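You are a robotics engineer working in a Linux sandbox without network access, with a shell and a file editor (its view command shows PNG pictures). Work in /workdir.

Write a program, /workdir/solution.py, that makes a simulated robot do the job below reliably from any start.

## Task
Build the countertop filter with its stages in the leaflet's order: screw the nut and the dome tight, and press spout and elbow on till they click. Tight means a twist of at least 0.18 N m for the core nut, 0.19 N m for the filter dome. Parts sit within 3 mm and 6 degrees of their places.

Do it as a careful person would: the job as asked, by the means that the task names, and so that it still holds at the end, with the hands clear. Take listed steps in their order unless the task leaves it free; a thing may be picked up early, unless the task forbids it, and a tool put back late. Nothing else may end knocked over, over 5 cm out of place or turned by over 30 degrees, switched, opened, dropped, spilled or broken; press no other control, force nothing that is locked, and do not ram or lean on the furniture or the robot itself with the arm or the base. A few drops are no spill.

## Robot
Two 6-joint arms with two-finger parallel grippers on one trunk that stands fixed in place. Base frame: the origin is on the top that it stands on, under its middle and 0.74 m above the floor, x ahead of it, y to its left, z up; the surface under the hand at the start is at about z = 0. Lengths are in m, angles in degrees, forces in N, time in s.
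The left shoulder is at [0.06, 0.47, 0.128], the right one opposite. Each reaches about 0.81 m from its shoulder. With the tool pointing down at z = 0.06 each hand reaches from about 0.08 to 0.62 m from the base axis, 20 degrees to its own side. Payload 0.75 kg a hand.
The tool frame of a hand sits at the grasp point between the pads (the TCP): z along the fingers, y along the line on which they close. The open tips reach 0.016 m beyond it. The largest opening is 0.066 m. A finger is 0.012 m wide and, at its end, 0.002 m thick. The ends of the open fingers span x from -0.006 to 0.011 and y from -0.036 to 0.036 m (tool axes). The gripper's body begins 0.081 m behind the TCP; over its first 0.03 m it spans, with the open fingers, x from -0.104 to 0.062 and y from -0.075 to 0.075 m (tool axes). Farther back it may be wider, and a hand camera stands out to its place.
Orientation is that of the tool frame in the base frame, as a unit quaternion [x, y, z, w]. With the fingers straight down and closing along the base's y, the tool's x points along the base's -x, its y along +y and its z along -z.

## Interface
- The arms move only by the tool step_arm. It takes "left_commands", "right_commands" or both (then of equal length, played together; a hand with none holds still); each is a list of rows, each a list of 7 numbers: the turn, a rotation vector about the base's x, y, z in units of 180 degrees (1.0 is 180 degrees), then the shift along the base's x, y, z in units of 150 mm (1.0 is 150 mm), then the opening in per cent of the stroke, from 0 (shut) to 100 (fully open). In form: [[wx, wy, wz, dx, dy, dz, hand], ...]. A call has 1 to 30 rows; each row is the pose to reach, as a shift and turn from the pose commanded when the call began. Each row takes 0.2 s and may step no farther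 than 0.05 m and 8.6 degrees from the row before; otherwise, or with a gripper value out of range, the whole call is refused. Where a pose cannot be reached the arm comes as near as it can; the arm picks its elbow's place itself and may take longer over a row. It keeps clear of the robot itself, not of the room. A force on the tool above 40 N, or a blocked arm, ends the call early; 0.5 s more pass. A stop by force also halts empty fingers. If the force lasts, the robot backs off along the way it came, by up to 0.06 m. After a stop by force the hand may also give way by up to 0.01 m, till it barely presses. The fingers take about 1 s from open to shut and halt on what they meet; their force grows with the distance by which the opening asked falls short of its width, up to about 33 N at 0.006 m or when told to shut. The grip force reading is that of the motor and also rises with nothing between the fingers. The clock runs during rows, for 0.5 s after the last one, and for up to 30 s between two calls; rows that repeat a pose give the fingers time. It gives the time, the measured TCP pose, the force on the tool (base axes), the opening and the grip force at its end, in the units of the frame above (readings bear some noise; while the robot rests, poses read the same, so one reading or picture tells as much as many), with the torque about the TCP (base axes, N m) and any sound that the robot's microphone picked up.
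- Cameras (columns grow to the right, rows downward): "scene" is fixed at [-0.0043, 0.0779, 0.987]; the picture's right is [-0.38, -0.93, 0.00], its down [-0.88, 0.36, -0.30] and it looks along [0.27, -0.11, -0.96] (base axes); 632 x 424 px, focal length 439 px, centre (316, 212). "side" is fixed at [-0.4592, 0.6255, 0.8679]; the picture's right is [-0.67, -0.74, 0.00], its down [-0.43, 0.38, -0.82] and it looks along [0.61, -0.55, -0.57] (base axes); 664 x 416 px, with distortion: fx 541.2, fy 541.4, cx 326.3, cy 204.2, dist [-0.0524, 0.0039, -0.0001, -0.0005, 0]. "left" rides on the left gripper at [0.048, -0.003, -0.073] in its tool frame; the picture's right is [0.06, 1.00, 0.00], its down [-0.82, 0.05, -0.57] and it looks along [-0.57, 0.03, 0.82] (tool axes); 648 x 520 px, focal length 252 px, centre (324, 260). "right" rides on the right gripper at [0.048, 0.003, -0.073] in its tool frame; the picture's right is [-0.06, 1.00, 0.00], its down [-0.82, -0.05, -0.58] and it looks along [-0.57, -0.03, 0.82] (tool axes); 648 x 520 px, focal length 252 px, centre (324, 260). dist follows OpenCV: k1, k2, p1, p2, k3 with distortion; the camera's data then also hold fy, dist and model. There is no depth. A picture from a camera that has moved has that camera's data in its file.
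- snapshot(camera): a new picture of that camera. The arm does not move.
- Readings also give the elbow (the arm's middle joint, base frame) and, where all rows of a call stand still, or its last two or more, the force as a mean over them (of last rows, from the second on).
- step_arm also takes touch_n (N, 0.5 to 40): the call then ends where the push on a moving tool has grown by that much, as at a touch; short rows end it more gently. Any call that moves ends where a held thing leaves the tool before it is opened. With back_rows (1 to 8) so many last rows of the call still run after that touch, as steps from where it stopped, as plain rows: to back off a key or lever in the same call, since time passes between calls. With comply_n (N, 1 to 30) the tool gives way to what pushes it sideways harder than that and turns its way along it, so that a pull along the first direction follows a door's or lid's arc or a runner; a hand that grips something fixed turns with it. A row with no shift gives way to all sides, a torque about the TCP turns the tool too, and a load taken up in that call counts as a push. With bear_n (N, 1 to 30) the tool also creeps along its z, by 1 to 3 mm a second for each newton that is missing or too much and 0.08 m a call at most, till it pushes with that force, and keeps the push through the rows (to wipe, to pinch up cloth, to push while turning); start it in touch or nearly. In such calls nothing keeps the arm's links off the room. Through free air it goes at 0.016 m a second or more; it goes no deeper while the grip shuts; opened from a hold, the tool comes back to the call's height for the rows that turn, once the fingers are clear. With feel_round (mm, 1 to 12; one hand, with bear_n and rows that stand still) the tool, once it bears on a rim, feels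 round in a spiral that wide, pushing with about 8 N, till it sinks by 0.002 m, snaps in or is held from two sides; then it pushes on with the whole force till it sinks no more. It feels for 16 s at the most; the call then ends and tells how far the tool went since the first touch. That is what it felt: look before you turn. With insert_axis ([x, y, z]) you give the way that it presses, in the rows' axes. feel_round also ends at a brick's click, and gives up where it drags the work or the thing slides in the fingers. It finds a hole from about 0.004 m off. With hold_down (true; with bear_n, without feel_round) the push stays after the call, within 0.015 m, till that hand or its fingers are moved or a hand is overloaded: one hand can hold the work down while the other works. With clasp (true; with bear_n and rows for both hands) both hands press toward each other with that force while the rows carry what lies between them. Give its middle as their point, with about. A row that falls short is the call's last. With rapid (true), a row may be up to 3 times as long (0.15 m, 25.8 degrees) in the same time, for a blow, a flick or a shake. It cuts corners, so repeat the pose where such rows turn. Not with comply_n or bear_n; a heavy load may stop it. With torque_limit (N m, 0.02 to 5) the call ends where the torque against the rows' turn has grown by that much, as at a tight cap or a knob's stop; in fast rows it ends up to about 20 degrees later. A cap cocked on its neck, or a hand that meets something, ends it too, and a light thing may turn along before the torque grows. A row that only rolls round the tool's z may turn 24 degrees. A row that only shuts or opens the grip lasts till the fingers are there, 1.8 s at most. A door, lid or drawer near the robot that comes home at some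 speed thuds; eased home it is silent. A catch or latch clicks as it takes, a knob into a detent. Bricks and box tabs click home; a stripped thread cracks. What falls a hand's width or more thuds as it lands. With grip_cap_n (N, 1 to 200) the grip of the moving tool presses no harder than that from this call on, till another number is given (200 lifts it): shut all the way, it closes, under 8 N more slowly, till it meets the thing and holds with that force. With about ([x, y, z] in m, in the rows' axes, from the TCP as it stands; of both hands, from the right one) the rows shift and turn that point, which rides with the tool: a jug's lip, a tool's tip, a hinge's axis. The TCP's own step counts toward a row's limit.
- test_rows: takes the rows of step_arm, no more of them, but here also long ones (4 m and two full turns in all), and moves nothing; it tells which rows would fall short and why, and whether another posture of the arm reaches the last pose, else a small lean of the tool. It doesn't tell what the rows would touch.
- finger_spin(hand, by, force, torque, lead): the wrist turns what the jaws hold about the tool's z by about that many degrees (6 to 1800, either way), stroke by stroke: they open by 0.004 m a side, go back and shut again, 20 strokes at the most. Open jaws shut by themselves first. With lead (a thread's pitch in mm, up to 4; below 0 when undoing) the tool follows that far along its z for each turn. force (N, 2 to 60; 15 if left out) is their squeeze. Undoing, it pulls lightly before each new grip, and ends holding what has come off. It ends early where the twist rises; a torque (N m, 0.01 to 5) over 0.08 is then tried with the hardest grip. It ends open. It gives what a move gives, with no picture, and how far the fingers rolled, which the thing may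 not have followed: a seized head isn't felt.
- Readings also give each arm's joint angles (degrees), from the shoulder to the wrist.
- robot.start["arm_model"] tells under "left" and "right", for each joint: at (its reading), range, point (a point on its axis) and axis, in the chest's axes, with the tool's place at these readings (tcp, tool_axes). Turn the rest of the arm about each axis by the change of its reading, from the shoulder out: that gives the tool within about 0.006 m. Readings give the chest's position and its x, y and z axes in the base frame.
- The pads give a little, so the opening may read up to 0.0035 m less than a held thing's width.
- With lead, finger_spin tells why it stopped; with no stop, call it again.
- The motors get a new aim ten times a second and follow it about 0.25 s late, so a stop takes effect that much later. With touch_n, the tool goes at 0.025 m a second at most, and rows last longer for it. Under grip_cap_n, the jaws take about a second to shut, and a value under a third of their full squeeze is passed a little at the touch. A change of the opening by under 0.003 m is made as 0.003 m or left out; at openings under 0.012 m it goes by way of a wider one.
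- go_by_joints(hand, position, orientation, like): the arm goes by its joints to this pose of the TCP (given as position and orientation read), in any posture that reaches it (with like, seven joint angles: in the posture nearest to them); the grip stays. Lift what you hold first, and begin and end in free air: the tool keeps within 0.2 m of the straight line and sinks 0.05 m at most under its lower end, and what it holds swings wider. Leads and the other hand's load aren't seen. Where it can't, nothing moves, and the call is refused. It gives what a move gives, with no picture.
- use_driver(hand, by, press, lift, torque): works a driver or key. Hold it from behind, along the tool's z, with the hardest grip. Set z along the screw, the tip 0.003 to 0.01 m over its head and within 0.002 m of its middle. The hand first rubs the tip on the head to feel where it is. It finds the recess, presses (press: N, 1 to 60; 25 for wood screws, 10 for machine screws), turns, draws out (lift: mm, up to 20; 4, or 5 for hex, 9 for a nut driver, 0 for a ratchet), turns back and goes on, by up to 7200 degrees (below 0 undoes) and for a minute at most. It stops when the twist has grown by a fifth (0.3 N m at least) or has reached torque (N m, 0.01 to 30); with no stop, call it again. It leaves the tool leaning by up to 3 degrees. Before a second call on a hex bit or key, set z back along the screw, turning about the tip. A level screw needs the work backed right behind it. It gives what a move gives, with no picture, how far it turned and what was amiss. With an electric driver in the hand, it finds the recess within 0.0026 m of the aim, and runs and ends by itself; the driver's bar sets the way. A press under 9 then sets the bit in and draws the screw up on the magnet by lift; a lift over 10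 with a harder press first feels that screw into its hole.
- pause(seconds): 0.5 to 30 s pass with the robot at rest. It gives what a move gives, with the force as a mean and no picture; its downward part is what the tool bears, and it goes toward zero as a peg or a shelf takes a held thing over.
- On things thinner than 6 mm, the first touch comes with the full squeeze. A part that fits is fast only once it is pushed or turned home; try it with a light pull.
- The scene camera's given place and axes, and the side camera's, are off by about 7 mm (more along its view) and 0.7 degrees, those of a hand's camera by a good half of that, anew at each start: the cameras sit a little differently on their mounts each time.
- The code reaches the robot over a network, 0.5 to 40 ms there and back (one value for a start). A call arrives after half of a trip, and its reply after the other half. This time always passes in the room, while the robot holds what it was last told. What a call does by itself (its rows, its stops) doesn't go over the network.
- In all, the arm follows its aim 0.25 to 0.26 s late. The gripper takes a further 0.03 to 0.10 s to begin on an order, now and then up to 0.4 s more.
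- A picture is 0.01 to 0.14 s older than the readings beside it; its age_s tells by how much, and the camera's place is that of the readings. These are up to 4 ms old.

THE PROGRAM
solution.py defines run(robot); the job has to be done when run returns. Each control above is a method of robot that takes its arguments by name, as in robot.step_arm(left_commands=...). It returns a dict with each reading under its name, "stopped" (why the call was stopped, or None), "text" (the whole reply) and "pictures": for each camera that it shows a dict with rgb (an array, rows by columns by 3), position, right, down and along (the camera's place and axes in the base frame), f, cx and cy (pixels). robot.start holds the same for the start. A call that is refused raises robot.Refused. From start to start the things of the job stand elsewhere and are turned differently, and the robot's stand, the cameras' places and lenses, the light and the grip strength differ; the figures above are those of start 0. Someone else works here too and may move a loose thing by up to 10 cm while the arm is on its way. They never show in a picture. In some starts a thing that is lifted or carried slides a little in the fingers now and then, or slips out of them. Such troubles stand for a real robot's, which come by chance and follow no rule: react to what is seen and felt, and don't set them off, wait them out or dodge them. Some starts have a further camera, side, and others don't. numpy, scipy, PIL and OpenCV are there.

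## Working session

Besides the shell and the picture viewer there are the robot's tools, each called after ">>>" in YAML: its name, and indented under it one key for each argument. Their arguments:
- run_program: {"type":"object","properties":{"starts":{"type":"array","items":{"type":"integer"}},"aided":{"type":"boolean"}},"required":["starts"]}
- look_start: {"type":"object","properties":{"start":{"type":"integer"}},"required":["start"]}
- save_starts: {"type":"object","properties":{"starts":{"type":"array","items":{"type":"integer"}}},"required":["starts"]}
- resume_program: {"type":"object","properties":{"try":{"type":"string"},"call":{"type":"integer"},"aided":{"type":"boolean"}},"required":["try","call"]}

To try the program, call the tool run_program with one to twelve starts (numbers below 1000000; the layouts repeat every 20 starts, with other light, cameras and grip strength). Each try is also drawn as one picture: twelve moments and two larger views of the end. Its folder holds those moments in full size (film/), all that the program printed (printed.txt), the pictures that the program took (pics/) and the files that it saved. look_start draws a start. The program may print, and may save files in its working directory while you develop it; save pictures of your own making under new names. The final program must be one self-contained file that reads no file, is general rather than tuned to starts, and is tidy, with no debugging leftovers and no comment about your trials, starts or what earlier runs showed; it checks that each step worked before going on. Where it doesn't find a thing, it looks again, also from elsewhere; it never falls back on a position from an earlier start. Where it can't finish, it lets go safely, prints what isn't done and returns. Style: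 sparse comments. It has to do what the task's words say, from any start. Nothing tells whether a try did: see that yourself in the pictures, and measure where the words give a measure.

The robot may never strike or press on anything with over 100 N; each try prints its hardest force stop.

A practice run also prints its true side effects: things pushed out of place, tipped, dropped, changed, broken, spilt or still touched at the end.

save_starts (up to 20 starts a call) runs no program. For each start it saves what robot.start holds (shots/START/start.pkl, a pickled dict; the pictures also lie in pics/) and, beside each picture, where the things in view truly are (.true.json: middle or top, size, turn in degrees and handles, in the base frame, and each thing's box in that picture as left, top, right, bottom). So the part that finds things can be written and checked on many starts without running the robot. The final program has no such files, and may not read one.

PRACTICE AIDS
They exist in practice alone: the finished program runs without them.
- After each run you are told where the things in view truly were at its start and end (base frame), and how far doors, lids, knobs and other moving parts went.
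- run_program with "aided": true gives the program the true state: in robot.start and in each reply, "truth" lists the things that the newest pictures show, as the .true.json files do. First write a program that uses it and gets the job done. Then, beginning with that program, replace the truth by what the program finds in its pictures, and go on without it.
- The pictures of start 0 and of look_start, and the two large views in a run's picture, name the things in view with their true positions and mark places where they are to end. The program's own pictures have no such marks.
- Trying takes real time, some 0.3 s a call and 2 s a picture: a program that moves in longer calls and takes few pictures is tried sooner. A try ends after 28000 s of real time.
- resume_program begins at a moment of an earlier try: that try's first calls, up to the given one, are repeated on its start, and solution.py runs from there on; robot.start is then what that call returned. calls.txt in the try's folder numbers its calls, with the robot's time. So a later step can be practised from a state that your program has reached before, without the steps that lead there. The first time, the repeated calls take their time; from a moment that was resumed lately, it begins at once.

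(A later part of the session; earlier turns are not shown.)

```bash
cd /workdir; cat src/7* src/8*
```

```text
def squared(tube):
    """A tube lies true between the pads, however it was taken."""
    axis = tube[:3, 2]
    tube = frame(PAD, rotation(np.cross(axis, unit(axis * (X + Z))))) @ frame(-PAD) @ tube
    return frame(-transform(tube, (PAD - tube[:3, 3]) @ tube[:3, 2] * Z)[1] * Y) @ tube


# The ways in which the spout may be turned and lean while it is loose.
LEANS = np.concatenate([1.5 * ring * spokes(Z, max(6 * ring, 1)) for ring in range(4)])
STANCES = (turned(Z, np.arange(0, 360, 2.0))[:, None] @ turned(LEANS, 1.0)).reshape(-1, 4, 4)


def fit_spout(seen, shape, stances):
    """The pose that fits all views best, and its lead over others in which the hook points elsewhere."""
    results = []
    for stance in stances:
        fits = [Fit(view, shape, foot @ stance, spread((1, 1, 2), 1), foot @ stance) for view, foot in seen]
        hooks = [Fit(view, HOOK, fit.pose, spread(0.05, 0.05), fit.pose) for (view, _), fit in zip(seen, fits)]
        whole, hook = (np.mean([fit.quality * fit.count for fit in some]) for some in (fits, hooks))
        yaws = wrap(heading(np.array([fit.pose[:, 0] for fit in fits])) - heading(fits[-1].pose[:, 0]))
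        merit = whole / 165 + hook / len(HOOK.edges) / 2 - yaws.std() / 50
        results.append((merit, hook / len(HOOK.edges), fits[-1].pose @ turned(Z, yaws.mean())))
        results[-1] += (fits,)  #D
    merit, hook, pose = max(results, key=lambda result: result[0])[:3]
    fits = max(results, key=lambda result: result[0])[3]  #D
    rival = max((other[0] for other in results if angle(other[2][:3, 0], pose[:3, 0]) > 3.5), default=0)
    note('spot spout', seen[-1][0], fits[-1], 'hook %.2f lead %.2f' % (hook, merit - rival), heading(np.array([f.pose[:, 0] for f in fits])))  #D
    return pose if hook > 0.55 else None, merit - rival


class Scene(Bench):
    """Finds things in the pictures."""

    def assembly(self):
        shape = Shape().add(BASE)
        for part in self.built:
            shape.add(part.shape, part.seat)
        return shape

    def survey(self):
        """Finds the base and the loose parts with the scene camera."""
        for arm in self.arms.values():
            self.park(arm)
        view = View(self.robot.snapshot(camera='scene')['pictures']['scene'])
        low, high = np.array([0.08, -0.55]), np.array([0.55, 0.55])
        if self.base is None:
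            guesses = [pose for _, pose in scan(view, BASE, low, high, 0, ALL_ROUND, 0.005, 1)]
        else:
            centre, yaws = self.base[:2, 3], heading(self.base[:, 0]) + np.arange(-60, 61, 10)
            guesses = [self.base] + [pose for shape in (BASE, self.assembly())
                                     for _, pose in scan(view, shape, centre - 0.13, centre + 0.13, 0, yaws, 0.005, 1)]
        fits = [refine(view, self.assembly(), guess, spread((0.1, 0.1, 4), (3, 3, 0.1))) for guess in guesses]
        if not fits:
            raise Trouble('the base is not to be seen')
        self.base = levelled(max(fits, key=lambda fit: fit.quality).pose)
        log('base', 1000 * self.base[:3, 3], heading(self.base[:, 0]), [round(float(f.quality), 2) for f in fits])  #D
        mask(view, placed(BASE_BULK, self.base))
        for part in self.mounted:
            mask(view, placed(part.bulk, self.where(part)))
        for part in (DOME, *STAGES, ELBOW, SEAL, NUT, PLATE):
            if part not in self.mounted and part is not self.held:
                yaws = [0] if part.round else np.arange(0, 360, 45)
                for score, pose in scan(view, part.shape, low, high, part.rests, yaws, 0.003, 1):
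                    self.places[part] = pose
                    mask(view, placed(part.bulk, pose))
                    log(part.name, 1000 * pose[:2, 3], float(score))  #D
        self.far = self.far or max(pose[0, 3] for pose in self.places.values()) + 0.07

    def calibrate(self, arm):
        arm.opening = FULL_OPENING
        arm.find_mount()
        shape, place, sightings = self.assembly(), self.base[:3, 3], []
        for side, lean, reach, roll in ((0, 15, 0.31, 0), (0, 15, 0.29, 60), (0, 15, 0.29, -60), (45, 30, 0.26, 20),
                                        (-45, 30, 0.26, -20), (0, 45, 0.22, 0), (0, 25, 0.25, 0)):
            try:
                view = self.look_at(arm, place + 0.03 * Z, side, lean, reach, roll)
            except Trouble as trouble:
                log(trouble)  #D
                continue
            rough = spread((3, 3, 5), (20, 20, 8)) if len(sightings) < 3 else spread(1.2, 5)
            fit = refine(view, shape, self.base, rough, 4000, 3)
            note('base', view, fit)  #D
            if fit.quality > 0.5:
                sightings.append((view, fit))
                self.base, misfits = arm.calibrate(sightings, place)
        if len(sightings) < 4 or misfits.max() > 16:
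            raise Trouble(f'the {arm.side} camera does not show the base where it should be')
        arm.calibrated = True

    def see_base(self, view, level=0.0):
        """Measures the base, so that its axis is truest at this height."""
        fit = locate(view, self.assembly(), self.base, spread((0.3, 0.3, 1.5), (3, 3, 1)), spread((0.3, 0.3, 12), (8, 8, 1)))
        note('base', view, fit, 'moved', 1000 * gap(self.base, fit.pose)[3:])  #D
        if fit.quality < 0.42:
            raise Trouble('the base is not where it was')
        self.base = raised(levelled(fit.pose @ frame(level * Z)), -level)

    def see_held(self, arm, view):
        """Measures how the part sits in the fingers, and leaves it out of the picture."""
        part, place, masked = self.held, view.place, view.free
        if part.round:
            pad, shape, grasp = frame(PAD), part.shape, self.grasp
            near, far = spread(3, 2), spread(12, 5)
        else:
            shape, grasp = part.top, self.taken
            pad = frame(PAD) @ turned(Y, heading((grasp @ part.tube)[[2, 0], 2]))
            roll, slide = (0.01, 3) if part is SPOUT else (0.5 if self.firm else 2.5, 1.2)
            near, far = spread((0.4, 2, roll), (0.8, 0.3, slide)), spread((0.4, 10, 2 * roll), (2.5, 0.3, 2.7 * slide))
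        view.free = masked if part is SPOUT else view.bare
        view.place, shape = inverse(pad) @ arm.mount, Shape(shape.roughness).add(shape, inverse(pad) @ grasp)
        fit = locate(view, shape, np.eye(4), near, far, 2 if part.round else 1)
        note('held', view, fit, 'turned', np.degrees(gap(np.eye(4), fit.pose)[:3]))  #D
        if fit.quality < 0.45:
            raise Trouble(f'the {part.name} is not to be seen in the hand')
        self.grasp = pad @ fit.pose @ inverse(pad) @ grasp
        if np.abs(gap(np.eye(4), fit.pose) / near).max() > 4:
            self.taken = self.grasp
        view.place, view.free = place, masked
        mask(view, placed(part.bulk, arm.tool @ self.grasp))

    def see_seated(self, view, part, least=0.5):
        """Measures the base, and the part on it; returns how far that is above its seat."""
        whole = view.free.copy()
        mask(view, placed(part.bulk, self.where(part)))
        self.see_base(view)
        view.free, guess = whole, self.where(part)
        if part.round:
            guess = raised(self.base @ part.seat, self.mounted[part][2, 3] - part.level)
        tilt, yaw = 0.02 if part.pitch else 5 if part is SEAL else 1.5, 4 if part is ELBOW else 0.01
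        if part is SPOUT:
            fit, least = refine(view, part.top, guess, spread((1.5, 1.5, 0.01), (0.7, 0.7, 1.2))), least - 0.1
        else:
            near = spread((tilt, tilt, yaw), (1.5, 1.5, 3))
            fit = locate(view, part.top, guess, near, 3 * near)
        off = gap(self.base @ part.seat, fit.pose)
        note('seated', view, fit, 'off', 1000 * off[3:], np.degrees(off[:3]))  #D
        if fit.quality < least or fit.colour < 0.12 or np.linalg.norm(off[3:5]) > 0.008 or off[5] < -0.006:
            raise Trouble(f'the {part.name} is not to be seen on the base')
        self.mounted[part] = inverse(self.base) @ fit.pose
        return off[5]

    def seek(self, arm, part):
        """Looks, from several sides, whether a part that has left the hand is on its seat or over it."""
        heights = np.arange(0, part.entry + 0.002 - part.level, 0.002)[:, None] * Z
        self.mounted.pop(part, None)
        for side in (0, 50, -50):
            try:
                middle = transform(self.base @ part.seat, part.height / 2 * Z)
                view = self.look_at(arm, middle, side, 25, 0.27 + part.height / 4)
                poses = frame(heights) @ part.seat
                self.mounted[part] = poses[match(view, part.top, self.base @ poses, 0.002).argmax()]
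                self.see_seated(view, part, 0.6)
                self.places.pop(part, None)
                return
            except Trouble as trouble:
                log('   seek:', trouble)  #D
                self.mounted.pop(part, None)

    def spot(self, view, part, reach):
        """Looks for a loose part within reach of where it was. Returns whether it is there."""
        centre, yaws = self.places[part][:2, 3], [0] if part.round else np.arange(0, 360, 15)
        for _, pose in scan(view, part.shape, centre - reach, centre + reach, part.rests, yaws, 0.003, 2):
            fit = refine(view, part.shape, pose, spread((0.5, 0.5, 0.01 if part.round else 8), (3, 3, 2)))
            note('spot ' + part.name, view, fit)  #D
            if fit.quality > 0.5 and fit.colour > (0.1 if part is ELBOW else 0.25):
                self.places[part] = levelled(fit.pose)
                return True
        return False

    def spot_foot(self, view, foot):
        """Where the spout's foot is: on the base, or in a socket near this place."""
        if SPOUT in self.mounted:
            self.see_base(view)
            return transform(self.base, SPOUT.seat[:3, 3] + 0.001 * Z)
        for _, pose in scan(view, SOCKET, foot[:2] - 0.16, foot[:2] + 0.16, SPOUT.rests, [0], 0.003, 3):
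            if (fit := refine(view, SOCKET, pose, spread((0.3, 0.3, 0.01), (3, 3, 1)))).quality > 0.6:
                return fit.pose[:3, 3]
        raise Trouble('the spout is not to be seen')

    def see_spout(self, arm):
        """Looks from several sides, till the pictures together leave no doubt about the way the hook points.

        The spout is too thin for the scene camera. Loose, it stands among the parts that go on last.
        """
        if SPOUT in (*self.places, *self.mounted):
            foot = self.where(SPOUT)[:3, 3]
        else:
            near = [pose for part, pose in self.places.items() if part in (PLATE, NUT, DOME, ELBOW)]
            foot = np.mean(near or [self.taken_from], axis=0)[:3, 3]
        dome = placed(DOME.bulk, self.where(DOME)) if DOME in (*self.places, *self.mounted) else ()
        shape = SPOUT.shape if SPOUT in self.mounted else SOCKETED
        seen, scores, pose = [], 0, None
        for side, lean in ((-20, 25), (20, 25), (-50, 30), (50, 30), (0, 10), (0, 40)):
            try:
                view = self.look_at(arm, foot + 0.11 * Z, side, lean, 0.26, past=dome)
                foot = self.spot_foot(view, foot)
            except Trouble as trouble:
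                log('   see spout:', trouble)  #D
                continue
            seen.append((view, frame(foot)))
            scores += match(view, UPPER_SPOUT, frame(foot) @ STANCES, 0.002, 120)
            if len(seen) > 1:
                pose, lead = fit_spout(seen, shape, STANCES[np.argsort(-scores)[:30]])
                if pose is not None and lead > 0.1 - 0.02 * len(seen):
                    break
        if pose is None:
            raise Trouble('the spout is not to be seen')
        if SPOUT in self.mounted:
            self.mounted[SPOUT] = inverse(self.base) @ pose
        else:
            self.places[SPOUT] = pose

    def inspect(self, arm, part):
        """Looks over the part and its neighbours before the hand goes down among them."""
        if part not in self.places:
            raise Trouble(f'the {part.name} is not to be seen')
        arm.opening = FULL_OPENING
        target = self.places[part][:3, 3]
        view = self.look_at(arm, target + part.height / 3 * Z, 0, 15, 0.27 + part.height / 4)
        for other, pose in list(self.places.items()):
            shown = view.free[view.index(view.project(pose[:3, 3] + other.height / 3 * Z))]
            if other is not SPOUT and (other is part or shown and np.linalg.norm(pose[:3, 3] - target) < 0.2):
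                if not (self.spot(view, other, 0.018) or self.spot(view, other, 0.13)) and other is part:
                    raise Trouble(f'the {part.name} is not where it was')


SHOULDER = 0.148

# Where the arm cannot put a plug on the right way round, it may put it on turned by so much, at this cost.
ASKEW, ASKEW_COST = np.array([0, 20, -20, 40, -40]), np.array([0, 4, 4, 5, 5])

# Where a seat may truly be, about the place at which it is seen.
SPOTS = 0.0005 * np.mgrid[-7:8, -7:8, 0:1].reshape(3, -1).T


def bell(offsets, width):
    return np.exp(-0.5 * (offsets ** 2).sum(-1) / width ** 2)


class Handling(Scene):
    """Takes parts up and brings them to the base."""

    def cost_at_seat(self, arm, part, holds):
        return self.cost(arm, self.base @ part.seat @ holds, part.width + 0.01, part, part.entry + 0.015 - part.level)

    def plan(self, arm, part):
        """The grasp that suits both the part's place and its seat."""
        holds = part.grasps
        if self.places[part][2, 3] < 0.008:
            holds = frame(np.maximum(0.0005 - transform(holds, TIP)[..., 2:], 0) * Z) @ holds
        cost = self.cost(arm, self.places[part] @ holds, part.width + 0.02, part, 0.05) + part.penalty
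        if part.round:
            cost += self.cost_at_seat(arm, part, holds).min(1, keepdims=True)
        else:
            cost += (self.cost_at_seat(arm, part, turned(Z, ASKEW) @ holds[:, None]) + ASKEW_COST).min(1)
        log('plan', part.name, np.array(np.unravel_index(cost.argmin(), cost.shape)), part.penalty.flat[cost.argmin()], cost.min())  #D
        if cost.min() > 20:
            raise Trouble(f'there is no room to grasp the {part.name}')
        self.firm = not part.penalty.flat[cost.argmin()]
        return holds.reshape(-1, 4, 4)[cost.argmin()]

    def pick(self, arm, part):
        self.inspect(arm, part)
        if part is SPOUT:
            self.see_spout(arm)
        shape, sigma = SOCKETED if part is SPOUT else part.shape, spread((1, 1, 4 if part is ELBOW else 0.01), 3)
        for _ in range(4):
            guess, hold = self.places[part], self.plan(arm, part)
            arm.opening = min(part.width + 0.022, FULL_OPENING)
            hover = max(0.022, part.height + 0.008 - transform(hold, TIP)[2])
            self.travel(arm, guess @ (hold @ frame(-0.05 * Z) if part is SPOUT else raised(hold, hover)))
            view = arm.look()
            fit = locate(view, shape, guess, sigma, 3 * sigma)
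            note(part.name, view, fit, 'moved', 1000 * gap(guess, fit.pose)[3:])  #D
            if fit.quality < 0.55:
                raise Trouble(f'the {part.name} is not where it was')
            self.places[part] = fit.pose if part is SPOUT else levelled(fit.pose)
            if np.linalg.norm(gap(guess, fit.pose)[3:]) < 0.006:
                break
        if part is not SPOUT:
            arm.settle(self.places[part] @ raised(hold, hover - 0.008), 0.001, 0.004)
        self.taken_from = self.places[part]
        self.close_on(arm, part, hold)
        arm.move(raised(arm.tool, 0.045 if part is SPOUT else 0.025), 0.01, rest=0)
        if part is SPOUT:
            self.fixtures += placed(SOCKET.solids, self.taken_from)

    def close_on(self, arm, part, hold):
        goal = self.where(part) @ hold
        self.shunned.append(goal)
        if part is SPOUT:
            arm.settle(goal @ frame(-0.04 * Z), 0.0015, 0.004)
            arm.move(goal @ frame(-0.006 * Z), 0.012)
        if arm.lower(goal, 6) > 0.004:
            raise Trouble(f'the fingers are held up above the {part.name}')
        arm.settle(goal, 0.001, 0.002, 1)
        arm.grip(0, part.squeeze)
        if part is SPOUT and arm.width > part.width + 0.003:
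            arm.grip(part.width + 0.02)
            arm.move(raised(arm.tool, 0.003), 0.002)
            arm.grip(0, part.squeeze)
        log('gripped', 1000 * arm.width, arm.reply[arm.side + '_gripper_force'])  #D
        if not self.grips(arm, part):
            raise Trouble(f'the fingers did not close on the {part.name}')
        self.held, self.grasp = part, inverse(arm.tool) @ self.where(part)
        if not part.round:
            self.taken = self.grasp = squared(self.grasp @ part.tube) @ inverse(part.tube)
        self.shunned.pop()
        (self.mounted if part in self.mounted else self.places).pop(part)

    def grips(self, arm, part):
        return arm.opening == 0 and -0.005 < arm.width - part.width < 0.003

    def over(self, level, yaw=0.0):
        """The tool pose that holds the part over its seat at this height, turned by yaw."""
        return raised(self.base @ self.held.seat @ self.hold(yaw), level - self.held.level)

    def hold(self, yaw):
        """The tool's pose at the seat. For a round part, yaw is that of the hand in the room."""
        tool = inverse(self.grasp)
        return turned(Z, yaw - (facing(tool) + heading(self.base[:, 0]) if self.held.round else 0)) @ tool

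    def misplaced(self, arm):
        """How far the held part is beside its seat's axis, how high it is above the base, and how much it leans."""
        pose = inverse(self.base) @ arm.tool @ self.grasp
        return np.linalg.norm(pose[:2, 3] - self.held.seat[:2, 3]), pose[2, 3], angle(pose[:3, 2], Z)

    def see_both(self, arm):
        if not self.grips(arm, self.held):
            raise Trouble(f'the {self.held.name} has slipped out of the fingers')
        view = arm.look()
        self.see_held(arm, view)
        self.see_base(view, self.misplaced(arm)[1])
        log('   misplaced', np.array(self.misplaced(arm)) * [1000, 1000, 1])  #D

    def centre(self, arm, level, yaw, within):
        for _ in range(4):
            arm.settle(self.over(level, yaw), min(within, 0.0008), 0.002)
            self.see_both(arm)
            aside, _, lean = self.misplaced(arm)
            if aside < within and lean < 1.5:
                break

    def approach(self, arm, within):
        """Brings the held part just above what it goes over. Returns the yaw at which it does so."""
        part = self.held
        yaws, extra = (ALL_ROUND, 0) if part.round else (ASKEW, ASKEW_COST)
        yaw = yaws[(self.cost_at_seat(arm, part, self.hold(yaws)) + extra).argmin()]
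        tool = self.over(part.entry + 0.015, yaw)
        away = rotate(tool, arm.mount[:3, 3]) if part.round else rotate(self.base, part.seat[:3, 3])
        shares = np.array([1, 0.7, 0.4, 0])
        tools = frame(np.outer(shares, (0.05 if part is DOME else 0.02) * unit(away * FLAT))) @ tool
        self.travel(arm, tools[(self.cost(arm, tools, part.width, part) - 2 * shares).argmin()])
        self.see_both(arm)
        self.centre(arm, part.entry + 0.006, yaw, within)
        checkpoint(self, part.name + ' above', yaw=yaw)  #D
        return yaw

    def thread(self, arm, level, yaw, most, near=0.0035):
        """Lowers the held part to this height. Where it is held up, it is lifted and tried at the likeliest spot left."""
        part = self.held
        odds, shift = bell(SPOTS, 0.0007 + 0.005 * part.height), ORIGIN
        for tries in range(7):
            if (left := arm.lower(frame(shift) @ self.over(level, yaw), most + tries / 2, 0.004, near)) < near:
                self.base = frame(shift) @ self.base
                return
            missed = ((arm.touch @ self.grasp)[:3, 3] - transform(self.base, part.seat[:3, 3])) * FLAT
            odds *= 1 - 0.9 * bell(SPOTS - missed, 0.0008)
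            shift = SPOTS[(bell(SPOTS[:, None] - SPOTS, 0.001) @ odds).argmax()]
            log('   missed', 1000 * missed[:2], 'next', 1000 * shift[:2])  #D
            arm.ease()
            arm.move(raised(arm.tool, 0.006), 0.003)
            if part is not DOME:  # The stages behind its glass would mislead the camera.
                self.see_both(arm)
            arm.settle(frame(shift) @ self.over(level + left + 0.006, yaw), 0.0008, 0.002)
        raise Trouble(f'the {part.name} is held up above its seat')

    def release(self, arm, play=0.012):
        arm.ease()
        part, self.held = self.held, None
        self.mounted[part] = inverse(self.base) @ arm.tool @ self.grasp
        arm.grip(min(part.width + play, FULL_OPENING))

    def put_back(self, arm, insist=False):
        """Sets the held part down where it came from, unless the pin there keeps it from standing."""
        part, tool = self.held, self.taken_from @ inverse(self.grasp)
        self.travel(arm, raised(tool, 0.04))
        for _ in range(5):
            arm.settle(raised(tool, 0.032 if part is SPOUT else 0.022))
            down = arm.lower(raised(tool, -0.001), 4, 0.005) < 0.005
            arm.ease()
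            if down:
                break
        if not (down or insist):
            return arm.move(raised(tool, 0.04), 0.01)
        self.held, self.places[part] = None, self.taken_from
        arm.grip(min(part.width + 0.02, FULL_OPENING))
        self.back_off(arm)

    def back_off(self, arm):
        """Draws the hand back along its fingers; at the end of its reach, less far or leaning."""
        for lean, share in itertools.product((0, -10, -20), (1, 0.8, 0.6)):
            tool = arm.tool @ turned(Y, lean) @ frame(-share * BACK_OFF * Z)
            if arm.solve(tool, arm.joints)[1] > 0:
                return arm.move(tool, 0.015)

    def come_to(self, arms, part, holds, opening):
        """Brings the best placed arm in front of a part that is on the base. Returns it and its hold."""
        holds = holds.reshape(-1, 4, 4)
        poses = np.array([self.where(part), self.base @ part.seat])[:, None]
        costs = [self.cost(arm, poses @ holds, opening, part, BACK_OFF).max(0) for arm in arms]
        chosen, best = np.unravel_index(np.argmin(costs + np.arange(len(arms))[:, None]), np.shape(costs))
        log('come to', part.name, arms[chosen].side, np.min(costs, 1))  #D
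        if costs[chosen][best] > 20:
            raise Trouble(f'there is no room to get at the {part.name}')
        arm = self.take_turn(arms[chosen])
        arm.opening = max(opening, 0.03)
        self.travel(arm, self.where(part) @ holds[best] @ frame(-BACK_OFF * Z))
        self.see_seated(arm.look(), part)
        return arm, holds[best]

    def take_turn(self, arm):
        """Gets the other arm out of the way, and this one ready."""
        self.park(next(other for other in self.arms.values() if other is not arm))
        if not arm.calibrated:
            self.calibrate(arm)
        return arm

    def lift_off(self, arm):
        """Lifts a part well clear of the base. One that is nearly home, or would lift the base too, is left on it."""
        part, (aside, level, _) = self.held, self.misplaced(arm)
        if aside < 0.004 and level < (SHOULDER - 0.004 if part is SEAL else part.level + 0.007):
            self.release(arm, 0.02)
            self.back_off(arm)
        elif aside < 0.03 and level < part.entry + 0.03:
            tools = raised(arm.tool, part.entry - level + np.array([0.04, 0.03, 0.02, 0.012])[:, None])
            arm.move(tools[np.argmax(arm.solve(tools, arm.joints)[1] > 0)], 0.01)

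    def withdraw(self):
        """Gets the hands clear after a step went wrong."""
        for arm in self.arms.values():
            arm.ease()
            if self.held and self.grips(arm, self.held):
                self.lift_off(arm)
                continue
            if self.held and arm.opening == 0:
                if self.misplaced(arm)[0] < 0.01:
                    self.mounted[self.held] = self.held.seat
                self.held = None
            if self.clearance(arm.tool, hand_points(arm.width)) < 0.02:
                arm.grip(min(max(arm.width + 0.012, 0.03), FULL_OPENING))
                self.back_off(arm)
```

```bash
cd /workdir; cat tools/show.sh tools/strokes.py; ls runs | tail -30; ls runs/037_start50; python3 tools/strokes.py dome 037 | cut -c1-200 | head -120
```

```text
show () 
{ 
    awk -v a=$2 -v b=$3 '$1>=a && $1<=b' runs/$1/log.txt | grep -v ' cpu\|dome tray' | sed 's/  */ /g; s/\[ /[/g; s/ \]/]/g' | cut -c1-${4:-160}
}
import sys,re,glob,numpy as np
np.set_printoptions(precision=1,suppress=True,linewidth=200)
vec=lambda s:np.array([float(x) for x in s.split()])
for d in sorted(sum([glob.glob('/workdir/runs/'+a+'*') for a in sys.argv[2:]],[])):
    L=open(d+'/log.txt').read().split('\n'); part=None; out=[]
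    for k,l in enumerate(L):
        if '=====' in l: part='nut' if 'nut' in l else 'dome' if 'dome' in l else None
        if part!=sys.argv[1]: continue
        m=re.search(r' (push|turned) \[([^\]]*)\] tilt \[([^\]]*)\] j5 (\S+) \[([^\]]*)\]',l)
        if m and m[1]=='push': a=vec(m[2]); ta=vec(m[3]); j=float(m[4])
        elif m:
            b=vec(m[2]); nxt=L[k+1:k+9]
            mv=next((vec(re.search(r'moved \[([^\]]*)\]',x)[1]) for x in nxt if 'moved' in x),np.zeros(3))
            st=next((re.search(r'settle (\d) \[([^\]]*)\]',x) for x in nxt if 'settle' in x),None)
            if float(m[4])-j>50: out.append('d%.0f,%.0f,%.0f t%.1f m%.0f s%s%s'%(*(b-a),np.linalg.norm(vec(m[3])-ta),np.linalg.norm(mv[:2]),st[1] if st else '-','!%.0f'%np.linalg.norm(vec(st[2])[:2]) if st and st[1]=='5' else ''))
    print(d[-11:],' | '.join(out))
034_start24
034_start26
034_start28
034_start29
034_start31
034_start32
034_start35
034_start37
034_start39
035_start23
035_start24
035_start26
035_start28
035_start29
035_start32
035_start35
035_start39
036_start28
037_start40
037_start41
037_start42
037_start43
037_start44
037_start45
037_start46
037_start47
037_start48
037_start49
037_start50
037_start51
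calls.pkl
calls.txt
ck_018_core_seal.pkl
ck_035_core_seal_above.pkl
ck_071_sediment_stage.pkl
ck_089_sediment_stage_above.pkl
ck_106_alloy_stage.pkl
ck_122_alloy_stage_above.pkl
ck_137_carbon_stage.pkl
ck_154_carbon_stage_above.pkl
ck_168_mineral_stage.pkl
ck_187_mineral_stage_above.pkl
ck_203_stone_stage.pkl
ck_223_stone_stage_above.pkl
ck_258_pressure_plate.pkl
ck_280_pressure_plate_above.pkl
ck_293_core_nut.pkl
ck_310_core_nut_above.pkl
ck_403_core_nut_snug.pkl
ck_433_core_nut_snug.pkl
ck_446_filter_dome.pkl
ck_462_filter_dome_above.pkl
ck_543_filter_dome_snug.pkl
ck_556_spout.pkl
ck_568_spout.pkl
ck_580_spout.pkl
film
film.png
fits
log.txt
pics
printed.txt
solution.py
trace.pkl
037_start40 d1,-0,-4 t0.9 m0 s4 | d1,-1,-5 t0.6 m3 s5!6
037_start41 d0,-1,-4 t0.9 m1 s1 | d0,0,-3 t0.9 m0 s4
037_start42 d0,1,-4 t0.9 m1 s2 | d0,0,-5 t0.9 m0 s4
037_start43 d1,-0,-5 t0.9 m1 s4 | d-0,0,-4 t0.8 m1 s5!1 | d-0,0,-1 t1.7 m1 s1
037_start44 d1,-0,-5 t1.2 m1 s2 | d1,0,-4 t1.1 m0 s4 | d-3,1,-1 t2.0 m4 s3
037_start45 d1,-1,-5 t0.4 m1 s3 | d-0,0,-4 t0.7 m2 s1 | d-1,2,-1 t1.7 m0 s3
037_start46 d1,-1,-3 t1.1 m2 s5!0 | d1,0,-3 t1.1 m1 s4
037_start47 d1,-1,-4 t0.7 m1 s1 | d1,-0,-4 t0.5 m1 s3 | d-1,1,-1 t0.7 m1 s0
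037_start48 d0,0,-4 t0.4 m1 s1 | d1,-0,-4 t0.5 m0 s1
037_start49 d1,-0,-4 t1.0 m0 s4 | d-0,-1,-4 t1.2 m0 s2 | d-1,0,-1 t1.8 m1 s4
037_start50 d-7,-0,-3 t2.5 m9 s5!1 | d4,-1,-4 t2.3 m3 s5!1
037_start51 d1,-0,-5 t0.5 m1 s5!1 | d-0,0,-5 t0.8 m0 s4
```

```bash
cd /workdir; . tools/show.sh; show 037_start50 460 560 220
```

```text
460 726.2 settle 1 [0.13 -0.23 0.06] [-0.17 -0.06 -0.24]
461 726.2 held q 0.89 n 152 c 0.59 [0.26 -0.09 -0.21] tilt [-0.09 0.12] yaw -0.3 turned [-0.12 -0.09 -0.3]
461 726.2 base q 0.80 n 176 c 0.23 [374.87 -71.27 -0.07] tilt [0.14 -0.09] yaw 28.7 moved [-0.18 0.05 -0.]
461 726.2 misplaced [1.04 169.9 0.22]
461 726.2 settle 0 [0.59 -0.06 0.1] [-0.2 -0.09 -0.11]
462 726.2 held q 0.91 n 152 c 0.57 [-0.07 -0.03 0.13] tilt [0.03 0.24] yaw -0.6 turned [-0.24 0.03 -0.6]
462 726.2 base q 0.85 n 182 c 0.23 [374.69 -71.36 -0.] tilt [0.14 -0.04] yaw 28.6 moved [-0.59 0.17 0.07]
462 726.2 misplaced [0.81 169.41 0.23]
462 726.2 ===== filter dome above
462 726.2 lower 35.41 push -0.0 [-0.09 -0.25] [-0.18 -0.14 -0.1] [-9. -10.5 -9.4] 56.70
463 729.7 lower 32.44 push 0.6 [-1.98 -0.12] [0.09 0.46 0.21] [8.4 9.3 5.3] 57.00
464 731.0 lower 28.05 push -0.2 [1.79 -0.33] [-0.3 -0.18 -0.23] [9.7 11.8 7.3] 57.00
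465 732.4 lower 26.78 push 1.7 [0.8 0.28] [0.02 -0.06 -0.13] [6.9 7. 3.5] 57.00
466 733.7 lower 21.60 push -1.9 [-0.1 -0.52] [0.32 -0.17 -0.13] [7.5 12.2 7.1] 57.00
467 735.0 lower 16.19 push -4.1 [-0.2 -0.1] [0.03 0.21 -0.07] [10.2 11.5 7.5] 57.00
468 736.4 lower 12.55 push 0.2 [1.09 -0.41] [-0.25 -0.03 -0.06] [9.9 12.1 6.3] 57.00
469 737.7 lower 9.86 push 0.8 [0.99 -0.31] [-0.14 0.02 -0.05] [8.7 11.8 6.3] 57.00
470 739.1 lower 3.95 push -1.1 [0.29 -1.31] [-0.04 -0.18 -0.1] [9.5 11.3 6.5] 57.00
471 740.4 lower 0.46 push -0.4 [1. -0.21] [0.07 -0.14 -0.06] [8.8 11.2 6.4] 57.00
471 740.4 lower 88.46 push -0.4 [1. -0.21] [0.07 -0.14 -0.06] [8.8 11.2 6.4] 57.00
472 741.7 lower 72.01 push -0.3 [-1.77 0.1] [0.45 0.41 0.07] [9.2 10.7 4.9] 57.00
473 743.1 lower 56.74 push 0.4 [0.96 0.46] [0.01 -0.04 0.11] [8.4 10.5 4.4] 57.00
474 744.4 lower 41.51 push 0.5 [1.6 -1.08] [-0.14 -0.23 -0.01] [7.2 9.1 3.1] 57.00
475 745.7 lower 24.63 push -0.5 [0.68 -0.33] [-0.01 0.1 -0.2] [7.5 10.4 3.] 57.00
476 747.0 lower 9.83 push 0.8 [0.35 0.62] [0.09 0.14 -0.26] [6.7 8.8 2.3] 57.00
477 748.4 lower -0.27 push -0.2 [-0.4 0.39] [-0.05 0.04 0.07] [0. 0.3 3.1] 57.00
477 748.4 lower 16.73 push -0.2 [-0.4 0.39] [-0.05 0.04 0.07] [0. 0.3 3.1] 57.00
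478 749.7 lower 12.92 push 0.1 [-0.77 0.07] [-0.2 0.11 -0.01] [-0.8 0.5 2.5] 57.00
479 751.1 lower 6.44 push -1.1 [-0.36 0.56] [0.17 -0.26 0.27] [-1.5 -4.2 -0.2] 57.00
480 752.4 lower 2.05 push 0.2 [-0.14 -0.78] [0.01 0.19 0.02] [2.4 2.9 4.3] 57.00
481 753.5 lower 2.03 push 1.5 [-0.23 -0.78] [-0.04 0.06 -0.15] [-0.9 1. 3.5] 57.00
484 755.4 base q 0.88 n 40 c 0.28 [375.35 -70.98 -0.09] tilt [0.03 0.02] yaw 28.4 moved [0.26 0.49 -0.09]
484 755.4 seated q 0.88 n 60 c 0.68 [374.4 -71.29 31.52] tilt [-0. -0.] yaw 28.4 off [-0.95 -0.3 7.6] [0. -0. -0.]
485 758.0 settle 1 [0.31 0.28 -0.49] [-0.15 0.15 0.19]
490 764.0 settle 3 [0.6 0.37 0.07] [0.3 0.24 0.37]
492 766.4 grip [372.99 -72.94 182.55] tilt [0.17 -0.45] j5 -164.2 [7.5 9.8 4.6] [-0.14, 0.17, 0.04] w 56.7 push 0.0
493 767.9 push [372.99 -73.04 182.45] tilt [0.17 -0.45] j5 -164.2 [-2.4 -3.2 3.8] [0.17, -0.15, 0.0] w 56.7 push 8.9
494 773.4 turned [365.99 -73.38 179.06] tilt [-2.06 -1.62] j5 164.2 [-1.4 -0.2 8.7] [-0.22, 0.18, 0.13] w 56.4 push 8.9
497 775.3 (wide search, near had 0.21)
497 775.3 base q 0.95 n 115 c 0.31 [365.95 -70.59 0.13] tilt [-0.05 -0.09] yaw 11.9 moved [-9.4 0.39 0.22]
497 775.3 seated q 0.98 n 54 c 0.80 [365.43 -70.23 28.5] tilt [-0. 0.] yaw 11.9 off [-0.52 0.36 4.37] [-0. -0. -0.]
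503 783.3 settle 5 [1.04 -0.3 1.74] [0.09 -0.02 -0.41]
508 790.8 settle 3 [0.27 -0.3 0.54] [0.13 -0.3 0.38]
510 793.2 grip [364.86 -71.52 185.5] tilt [-0.26 -0.23] j5 -164.9 [0.7 0.5 3.2] [-0.11, 0.06, -0.11] w 0.0 push 0.0
510 793.2 TROUBLE the fingers did not close on the filter dome
514 797.7 travel right [199.8 -459.9 288.] margin 4.0 [20.25 25.1] 35
517 806.3 base [406.02 -58.45 0.] 49.41 [0.39, 0.57, 0.52]
517 806.3 inlet elbow [278. -394.] 0.31
517 806.3 travel right [335.24 -145.88 305.67] margin 4.0 [25.46 156.6] 15
519 819.4 base q 0.99 n 107 c 0.25 [405.84 -57.34 -0.54] tilt [0.01 -0.] yaw 48.9 moved [-0.18 1.11 -0.54]
519 819.4 seated q 0.93 n 56 c 0.65 [405.23 -57.4 26.76] tilt [-0. -0.] yaw 48.9 off [-0.61 -0.06 3.3] [0. -0. -0.]
519 819.4 come to filter dome right [0.03]
519 819.4 travel right [391.7 -72.88 228.76] margin 4.0 [125.38 23.42] 5
521 823.6 base q 0.97 n 40 c 0.28 [405.69 -57.1 -0.29] tilt [0.01 0.01] yaw 48.8 moved [-0.15 0.25 0.25]
521 823.6 seated q 0.98 n 66 c 0.65 [404.92 -57.42 27.46] tilt [-0. -0.] yaw 48.8 off [-0.77 -0.32 3.75] [0. -0. -0.]
522 823.6 base q 0.97 n 40 c 0.28 [405.77 -56.94 -0.24] tilt [0.01 0.01] yaw 48.8 moved [0.08 0.16 0.05]
522 823.6 seated q 1.00 n 66 c 0.67 [405.05 -57.33 27.37] tilt [-0. -0.] yaw 48.8 off [-0.72 -0.39 3.61] [0. -0. -0.]
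524 828.2 settle 2 [-0.07 -0.73 1.79] [-0.27 -0.2 -0.04]
529 834.1 settle 3 [-0.38 0.2 1.47] [-0.24 0.36 -0.21]
531 836.5 grip [404.21 -58.29 183.69] tilt [0.25 0.2] j5 -165.2 [-8.8 -11.5 -0.8] [0.33, 0.1, 0.07] w 56.7 push 0.0
532 838.0 push [404.41 -58.3 183.57] tilt [0.33 0.35] j5 -165.1 [5.1 4.6 14.6] [-0.21, 0.13, 0.05] w 56.7 push 8.9
533 845.3 >> step_arm ['stopped in row 26 (right hand): the torque grew by the amount asked; the commanded pose is now the measured one']
533 845.3 turned [407.96 -59.5 179.84] tilt [-0.84 -1.68] j5 110.5 [-10.7 -13.1 -2.2] [0.3, -0.28, -0.41] w 56.7 push 0.0
536 847.2 base q 0.99 n 118 c 0.32 [407.75 -59.34 0.31] tilt [-0.01 -0.03] yaw 51.4 moved [1.98 -2.4 0.54]
536 847.2 seated q 0.96 n 57 c 0.82 [407.32 -59.07 24.84] tilt [-0. 0.] yaw 51.4 off [-0.43 0.27 0.54] [-0. -0. 0.]
542 853.6 settle 5 [-0.64 1.04 -1.01] [0.15 -0.09 0.27]
543 854.6 ===== filter dome snug
544 856.0 grip [408.28 -60.26 186.61] tilt [-0.19 -0.09] j5 109.6 [-11.6 -13.7 -5.7] [0.53, -0.44, 0.04] w 56.7 push 0.0
545 857.8 push [408.19 -60.38 186.29] tilt [-0.08 0.1] j5 109.7 [-7.5 -7.6 4.6] [0.24, 0.01, 0.03] w 56.7 push 11.8
546 858.8 >> step_arm ['stopped in row 3 (right hand): the torque grew by the amount asked; the commanded pose is now the measured one']
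546 858.8 turned [408.07 -60.4 186.39] tilt [-0.05 0.12] j5 111.7 [0.9 1.9 0.8] [0.0, 0.1, -0.45] w 56.7 push 0.0
549 860.7 base q 0.98 n 123 c 0.32 [406.92 -60.41 0.2] tilt [-0.04 -0.06] yaw 52.1 moved [-0.82 -1.07 -0.11]
549 860.7 seated q 1.00 n 56 c 0.83 [406.53 -60.26 24.47] tilt [-0. 0.] yaw 52.1 off [-0.4 0.14 0.28] [-0. -0. 0.]
552 864.3 settle 3 [0.14 -0.24 -0.68] [-0.2 0. -0.17]
556 870.2 ===== spout
556 870.2 travel right [399.53 -392.81 276.47] margin 4.0 [22.48 89.88] 13
558 873.7 spot inlet elbow q 0.69 n 49 c 0.68 [271.78 -385.68 3.98] tilt [0.03 -0.12] yaw 94.4
558 873.7 travel right [373.41 -391.88 292.35] margin 41.6 [89.33 91.42] 5
560 875.8 see spout: the spout is not to be seen
560 875.8 travel right [329.07 -438.73 274.03] margin 4.0 [90.79 14.97] 9
```

```bash
cd /workdir; . tools/show.sh; grep -n "=====" runs/037_start40/log.txt; awk '/===== filter dome above/{f=1} /===== spout/{f=0} f' runs/037_start40/log.txt | sed 's/  */ /g; s/\[ /[/g; s/ \]/]/g' | cut -c1-200 | grep -v lower
```

```text
36: 18  46.5 ===== core seal
66: 40  80.4 ===== core seal above
108: 82 129.9 ===== sediment stage
130: 92 150.9 ===== sediment stage
158:122 199.2 ===== sediment stage above
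178:141 224.1 ===== alloy stage
206:165 264.1 ===== alloy stage above
223:181 284.8 ===== carbon stage
249:204 321.3 ===== carbon stage above
264:218 339.7 ===== mineral stage
286:236 371.3 ===== mineral stage above
302:251 389.9 ===== stone stage
323:268 422.4 ===== stone stage above
364:302 484.0 ===== pressure plate
398:334 523.1 ===== pressure plate above
413:348 541.0 ===== core nut
443:369 569.0 ===== core nut above
502:475 732.4 ===== core nut snug
510:485 747.2 ===== filter dome
543:512 781.9 ===== filter dome above
615:621 943.3 ===== filter dome snug
623:631 958.2 ===== spout
647:651 1028.4 ===== spout above
695:702 1101.4 ===== spout loose
717:729 1140.5 ===== inlet elbow
751:759 1211.2 ===== inlet elbow above
831:845 1336.8 ===== inlet elbow loose
512 781.9 ===== filter dome above
531 807.6 missed [-0.84 -0.32] next [0.5 0.5]
535 812.1 settle 2 [0.46 0.18 0.82] [0.13 -0.2 -0.02]
543 820.8 base q 0.99 n 91 c 0.28 [237.5 -67.97 -0.08] tilt [0.03 -0.09] yaw 131.8 moved [-0.87 -0.63 0.24]
543 820.8 seated q 0.93 n 59 c 0.55 [236.89 -68.28 31.02] tilt [-0. -0.] yaw 131.8 off [-0.61 -0.31 7.1] [0. -0. -0.]
545 824.1 settle 2 [0.11 0.42 0.42] [0.39 -0.17 0.06]
549 829.0 settle 2 [0.28 -0.58 2.31] [0.05 -0.11 -0.43]
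551 831.4 grip [236.21 -71.28 181.92] tilt [-0.16 -0.2] j5 -164.1 [-0.3 -1.4 0.6] [0.0, -0.29, 0.01] w 56.3 push 0.0
552 832.9 push [236.21 -71.28 181.82] tilt [-0.16 -0.2] j5 -164.0 [0.2 -0.8 7.4] [-0.03, -0.09, 0.04] w 56.3 push 8.9
553 838.0 turned [237.41 -71.74 177.53] tilt [0.66 0.06] j5 164.9 [-3.1 -5.8 -0.4] [0.28, -0.58, 0.1] w 56.3 push 8.9
556 839.8 base q 1.00 n 85 c 0.30 [237.98 -68.12 -0.16] tilt [0.05 -0.2] yaw 131.9 moved [0.47 -0.15 -0.08]
556 839.8 seated q 0.96 n 48 c 0.77 [238.01 -69.3 27.49] tilt [0. -0.] yaw 131.9 off [0.03 -1.18 3.64] [0. 0. -0.]
560 844.4 settle 4 [0.05 -0.28 -0.9] [0.37 -0.19 0.2]
565 851.6 settle 3 [-0.25 0.5 0.56] [-0.2 -0.1 0.12]
567 853.9 grip [235.6 -71.87 181.97] tilt [-0.25 0.26] j5 -164.1 [1.3 2.2 -0.1] [0.13, 0.32, 0.0] w 56.6 push 0.0
568 855.5 push [235.7 -71.87 181.87] tilt [-0.25 0.26] j5 -164.1 [-1.9 -2.6 7.1] [0.23, 0.2, -0.01] w 56.6 push 8.9
569 863.8 turned [236.88 -73.04 177.17] tilt [0.35 0.4] j5 164.8 [-1.7 -4. -0.6] [0.22, 0.01, 0.15] w 56.3 push 8.9
572 865.6 base q 1.00 n 86 c 0.30 [240.44 -68.71 -0.3] tilt [0.03 -0.23] yaw 130.5 moved [2.46 -0.59 -0.15]
572 865.6 seated q 0.98 n 50 c 0.77 [240.36 -69.75 24.77] tilt [-0. -0.] yaw 130.5 off [-0.07 -1.04 1.07] [0. -0. 0.]
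578 872.2 settle 5 [-4.92 3.1 -0.44] [0.09 0.31 0.61]
584 880.5 settle 4 [0.31 -0.23 0.38] [0.07 -0.13 -0.11]
586 883.0 grip [242.2 -74.76 184.16] tilt [0.07 -0.48] j5 -165.7 [0.5 -3.3 -0.6] [0.02, 0.03, 0.06] w 0.0 push 0.0
586 883.0 TROUBLE the fingers did not close on the filter dome
590 887.6 travel right [200. -460. 288.] margin 4.0 [22.91 25.] 37
593 896.6 base [273.02 -46.22 -0.] 149.40 [0.44, 0.49, 0.37]
593 896.6 inlet elbow [254. -376.] 0.28
593 896.6 travel right [237.67 -118.41 317.73] margin 4.0 [26.12 151.64] 16
595 910.1 base q 0.99 n 137 c 0.25 [273.59 -46.12 -0.19] tilt [-0.04 -0.05] yaw 149.1 moved [0.57 0.1 -0.19]
595 910.1 seated q 0.97 n 58 c 0.38 [273.07 -46.49 24.78] tilt [-0. -0.] yaw 149.1 off [-0.52 -0.37 0.97] [0. -0. 0.]
595 910.1 come to filter dome right [0.03]
595 910.1 travel right [267.14 -56.42 229.59] margin 4.0 [120.96 25.36] 5
597 916.1 base q 0.98 n 102 c 0.27 [273.51 -45.49 -0.14] tilt [-0.01 -0.06] yaw 149.1 moved [-0.08 0.63 0.05]
597 916.1 seated q 0.98 n 65 c 0.44 [272.92 -45.7 24.67] tilt [-0. -0.] yaw 149.1 off [-0.59 -0.21 0.81] [0. -0. -0.]
598 916.1 base q 0.99 n 102 c 0.27 [273.5 -45.52 -0.15] tilt [0.03 -0.06] yaw 149.1 moved [-0.01 -0.02 -0.02]
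598 916.1 seated q 0.98 n 65 c 0.45 [272.9 -45.78 24.73] tilt [-0. -0.] yaw 149.1 off [-0.6 -0.26 0.88] [0. -0. 0.]
602 922.5 settle 4 [-0.03 -0.39 -1.09] [0.22 -0.08 0.18]
610 931.2 settle 5 [-1.01 0.6 1.16] [0.48 -0.21 0.16]
612 933.6 grip [272.14 -48.18 182.57] tilt [-0.25 -0.37] j5 -163.9 [-3.7 -7.6 -0.7] [0.27, -0.06, -0.03] w 56.0 push 0.0
613 935.1 push [272.24 -48.19 182.57] tilt [-0.25 -0.37] j5 -163.9 [-3.5 -8.4 0.1] [0.42, -0.15, -0.02] w 56.0 push 9.0
614 936.9 >> step_arm ['stopped in row 4 (right hand): the torque grew by the amount asked; the commanded pose is now the measured one']
614 936.9 turned [271.5 -47.25 182.36] tilt [-1.01 -0.22] j5 -130.9 [1.5 4.5 4.] [-0.05, -0.05, -0.3] w 56.0 push 0.0
617 938.8 base q 1.00 n 86 c 0.29 [273.32 -45.84 0.13] tilt [-0.05 -0.15] yaw 148.9 moved [-0.18 -0.33 0.28]
617 938.8 seated q 1.00 n 53 c 0.87 [272.69 -46.86 24.3] tilt [-0. -0.] yaw 148.9 off [-0.64 -1.02 0.17] [0. -0. -0.]
620 942.3 settle 3 [0.07 0.2 1.78] [0.14 -0.33 0.18]
621 943.3 ===== filter dome snug
622 944.7 grip [269.35 -48.14 182.85] tilt [-0.33 -0.14] j5 -130.8 [3.2 6.9 3.3] [-0.57, 0.18, 0.14] w 56.0 push 0.0
623 946.4 push [269.35 -48.23 182.75] tilt [-0.21 -0.12] j5 -130.8 [-0.7 -0.3 9.9] [-0.48, 0.06, -0.03] w 56.0 push 11.9
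624 949.4 >> step_arm ['stopped in row 6 (right hand): the torque grew by the amount asked; the commanded pose is now the measured one']
624 949.4 turned [269.21 -47.48 182.74] tilt [-0.12 -0.04] j5 -121.1 [-3.5 -3.6 -0.7] [-0.21, -0.13, -0.27] w 56.0 push 0.0
627 951.3 base q 1.00 n 81 c 0.29 [273.24 -45.8 0.15] tilt [-0.07 -0.13] yaw 149.2 moved [-0.08 0.05 0.02]
627 951.3 seated q 0.98 n 52 c 0.86 [272.42 -46.82 24.15] tilt [-0. -0.] yaw 149.2 off [-0.82 -1.03 0.] [0. -0. 0.]
627 951.3 settle 0 [-0.47 0.11 2.03] [0.1 -0.32 0.]
```

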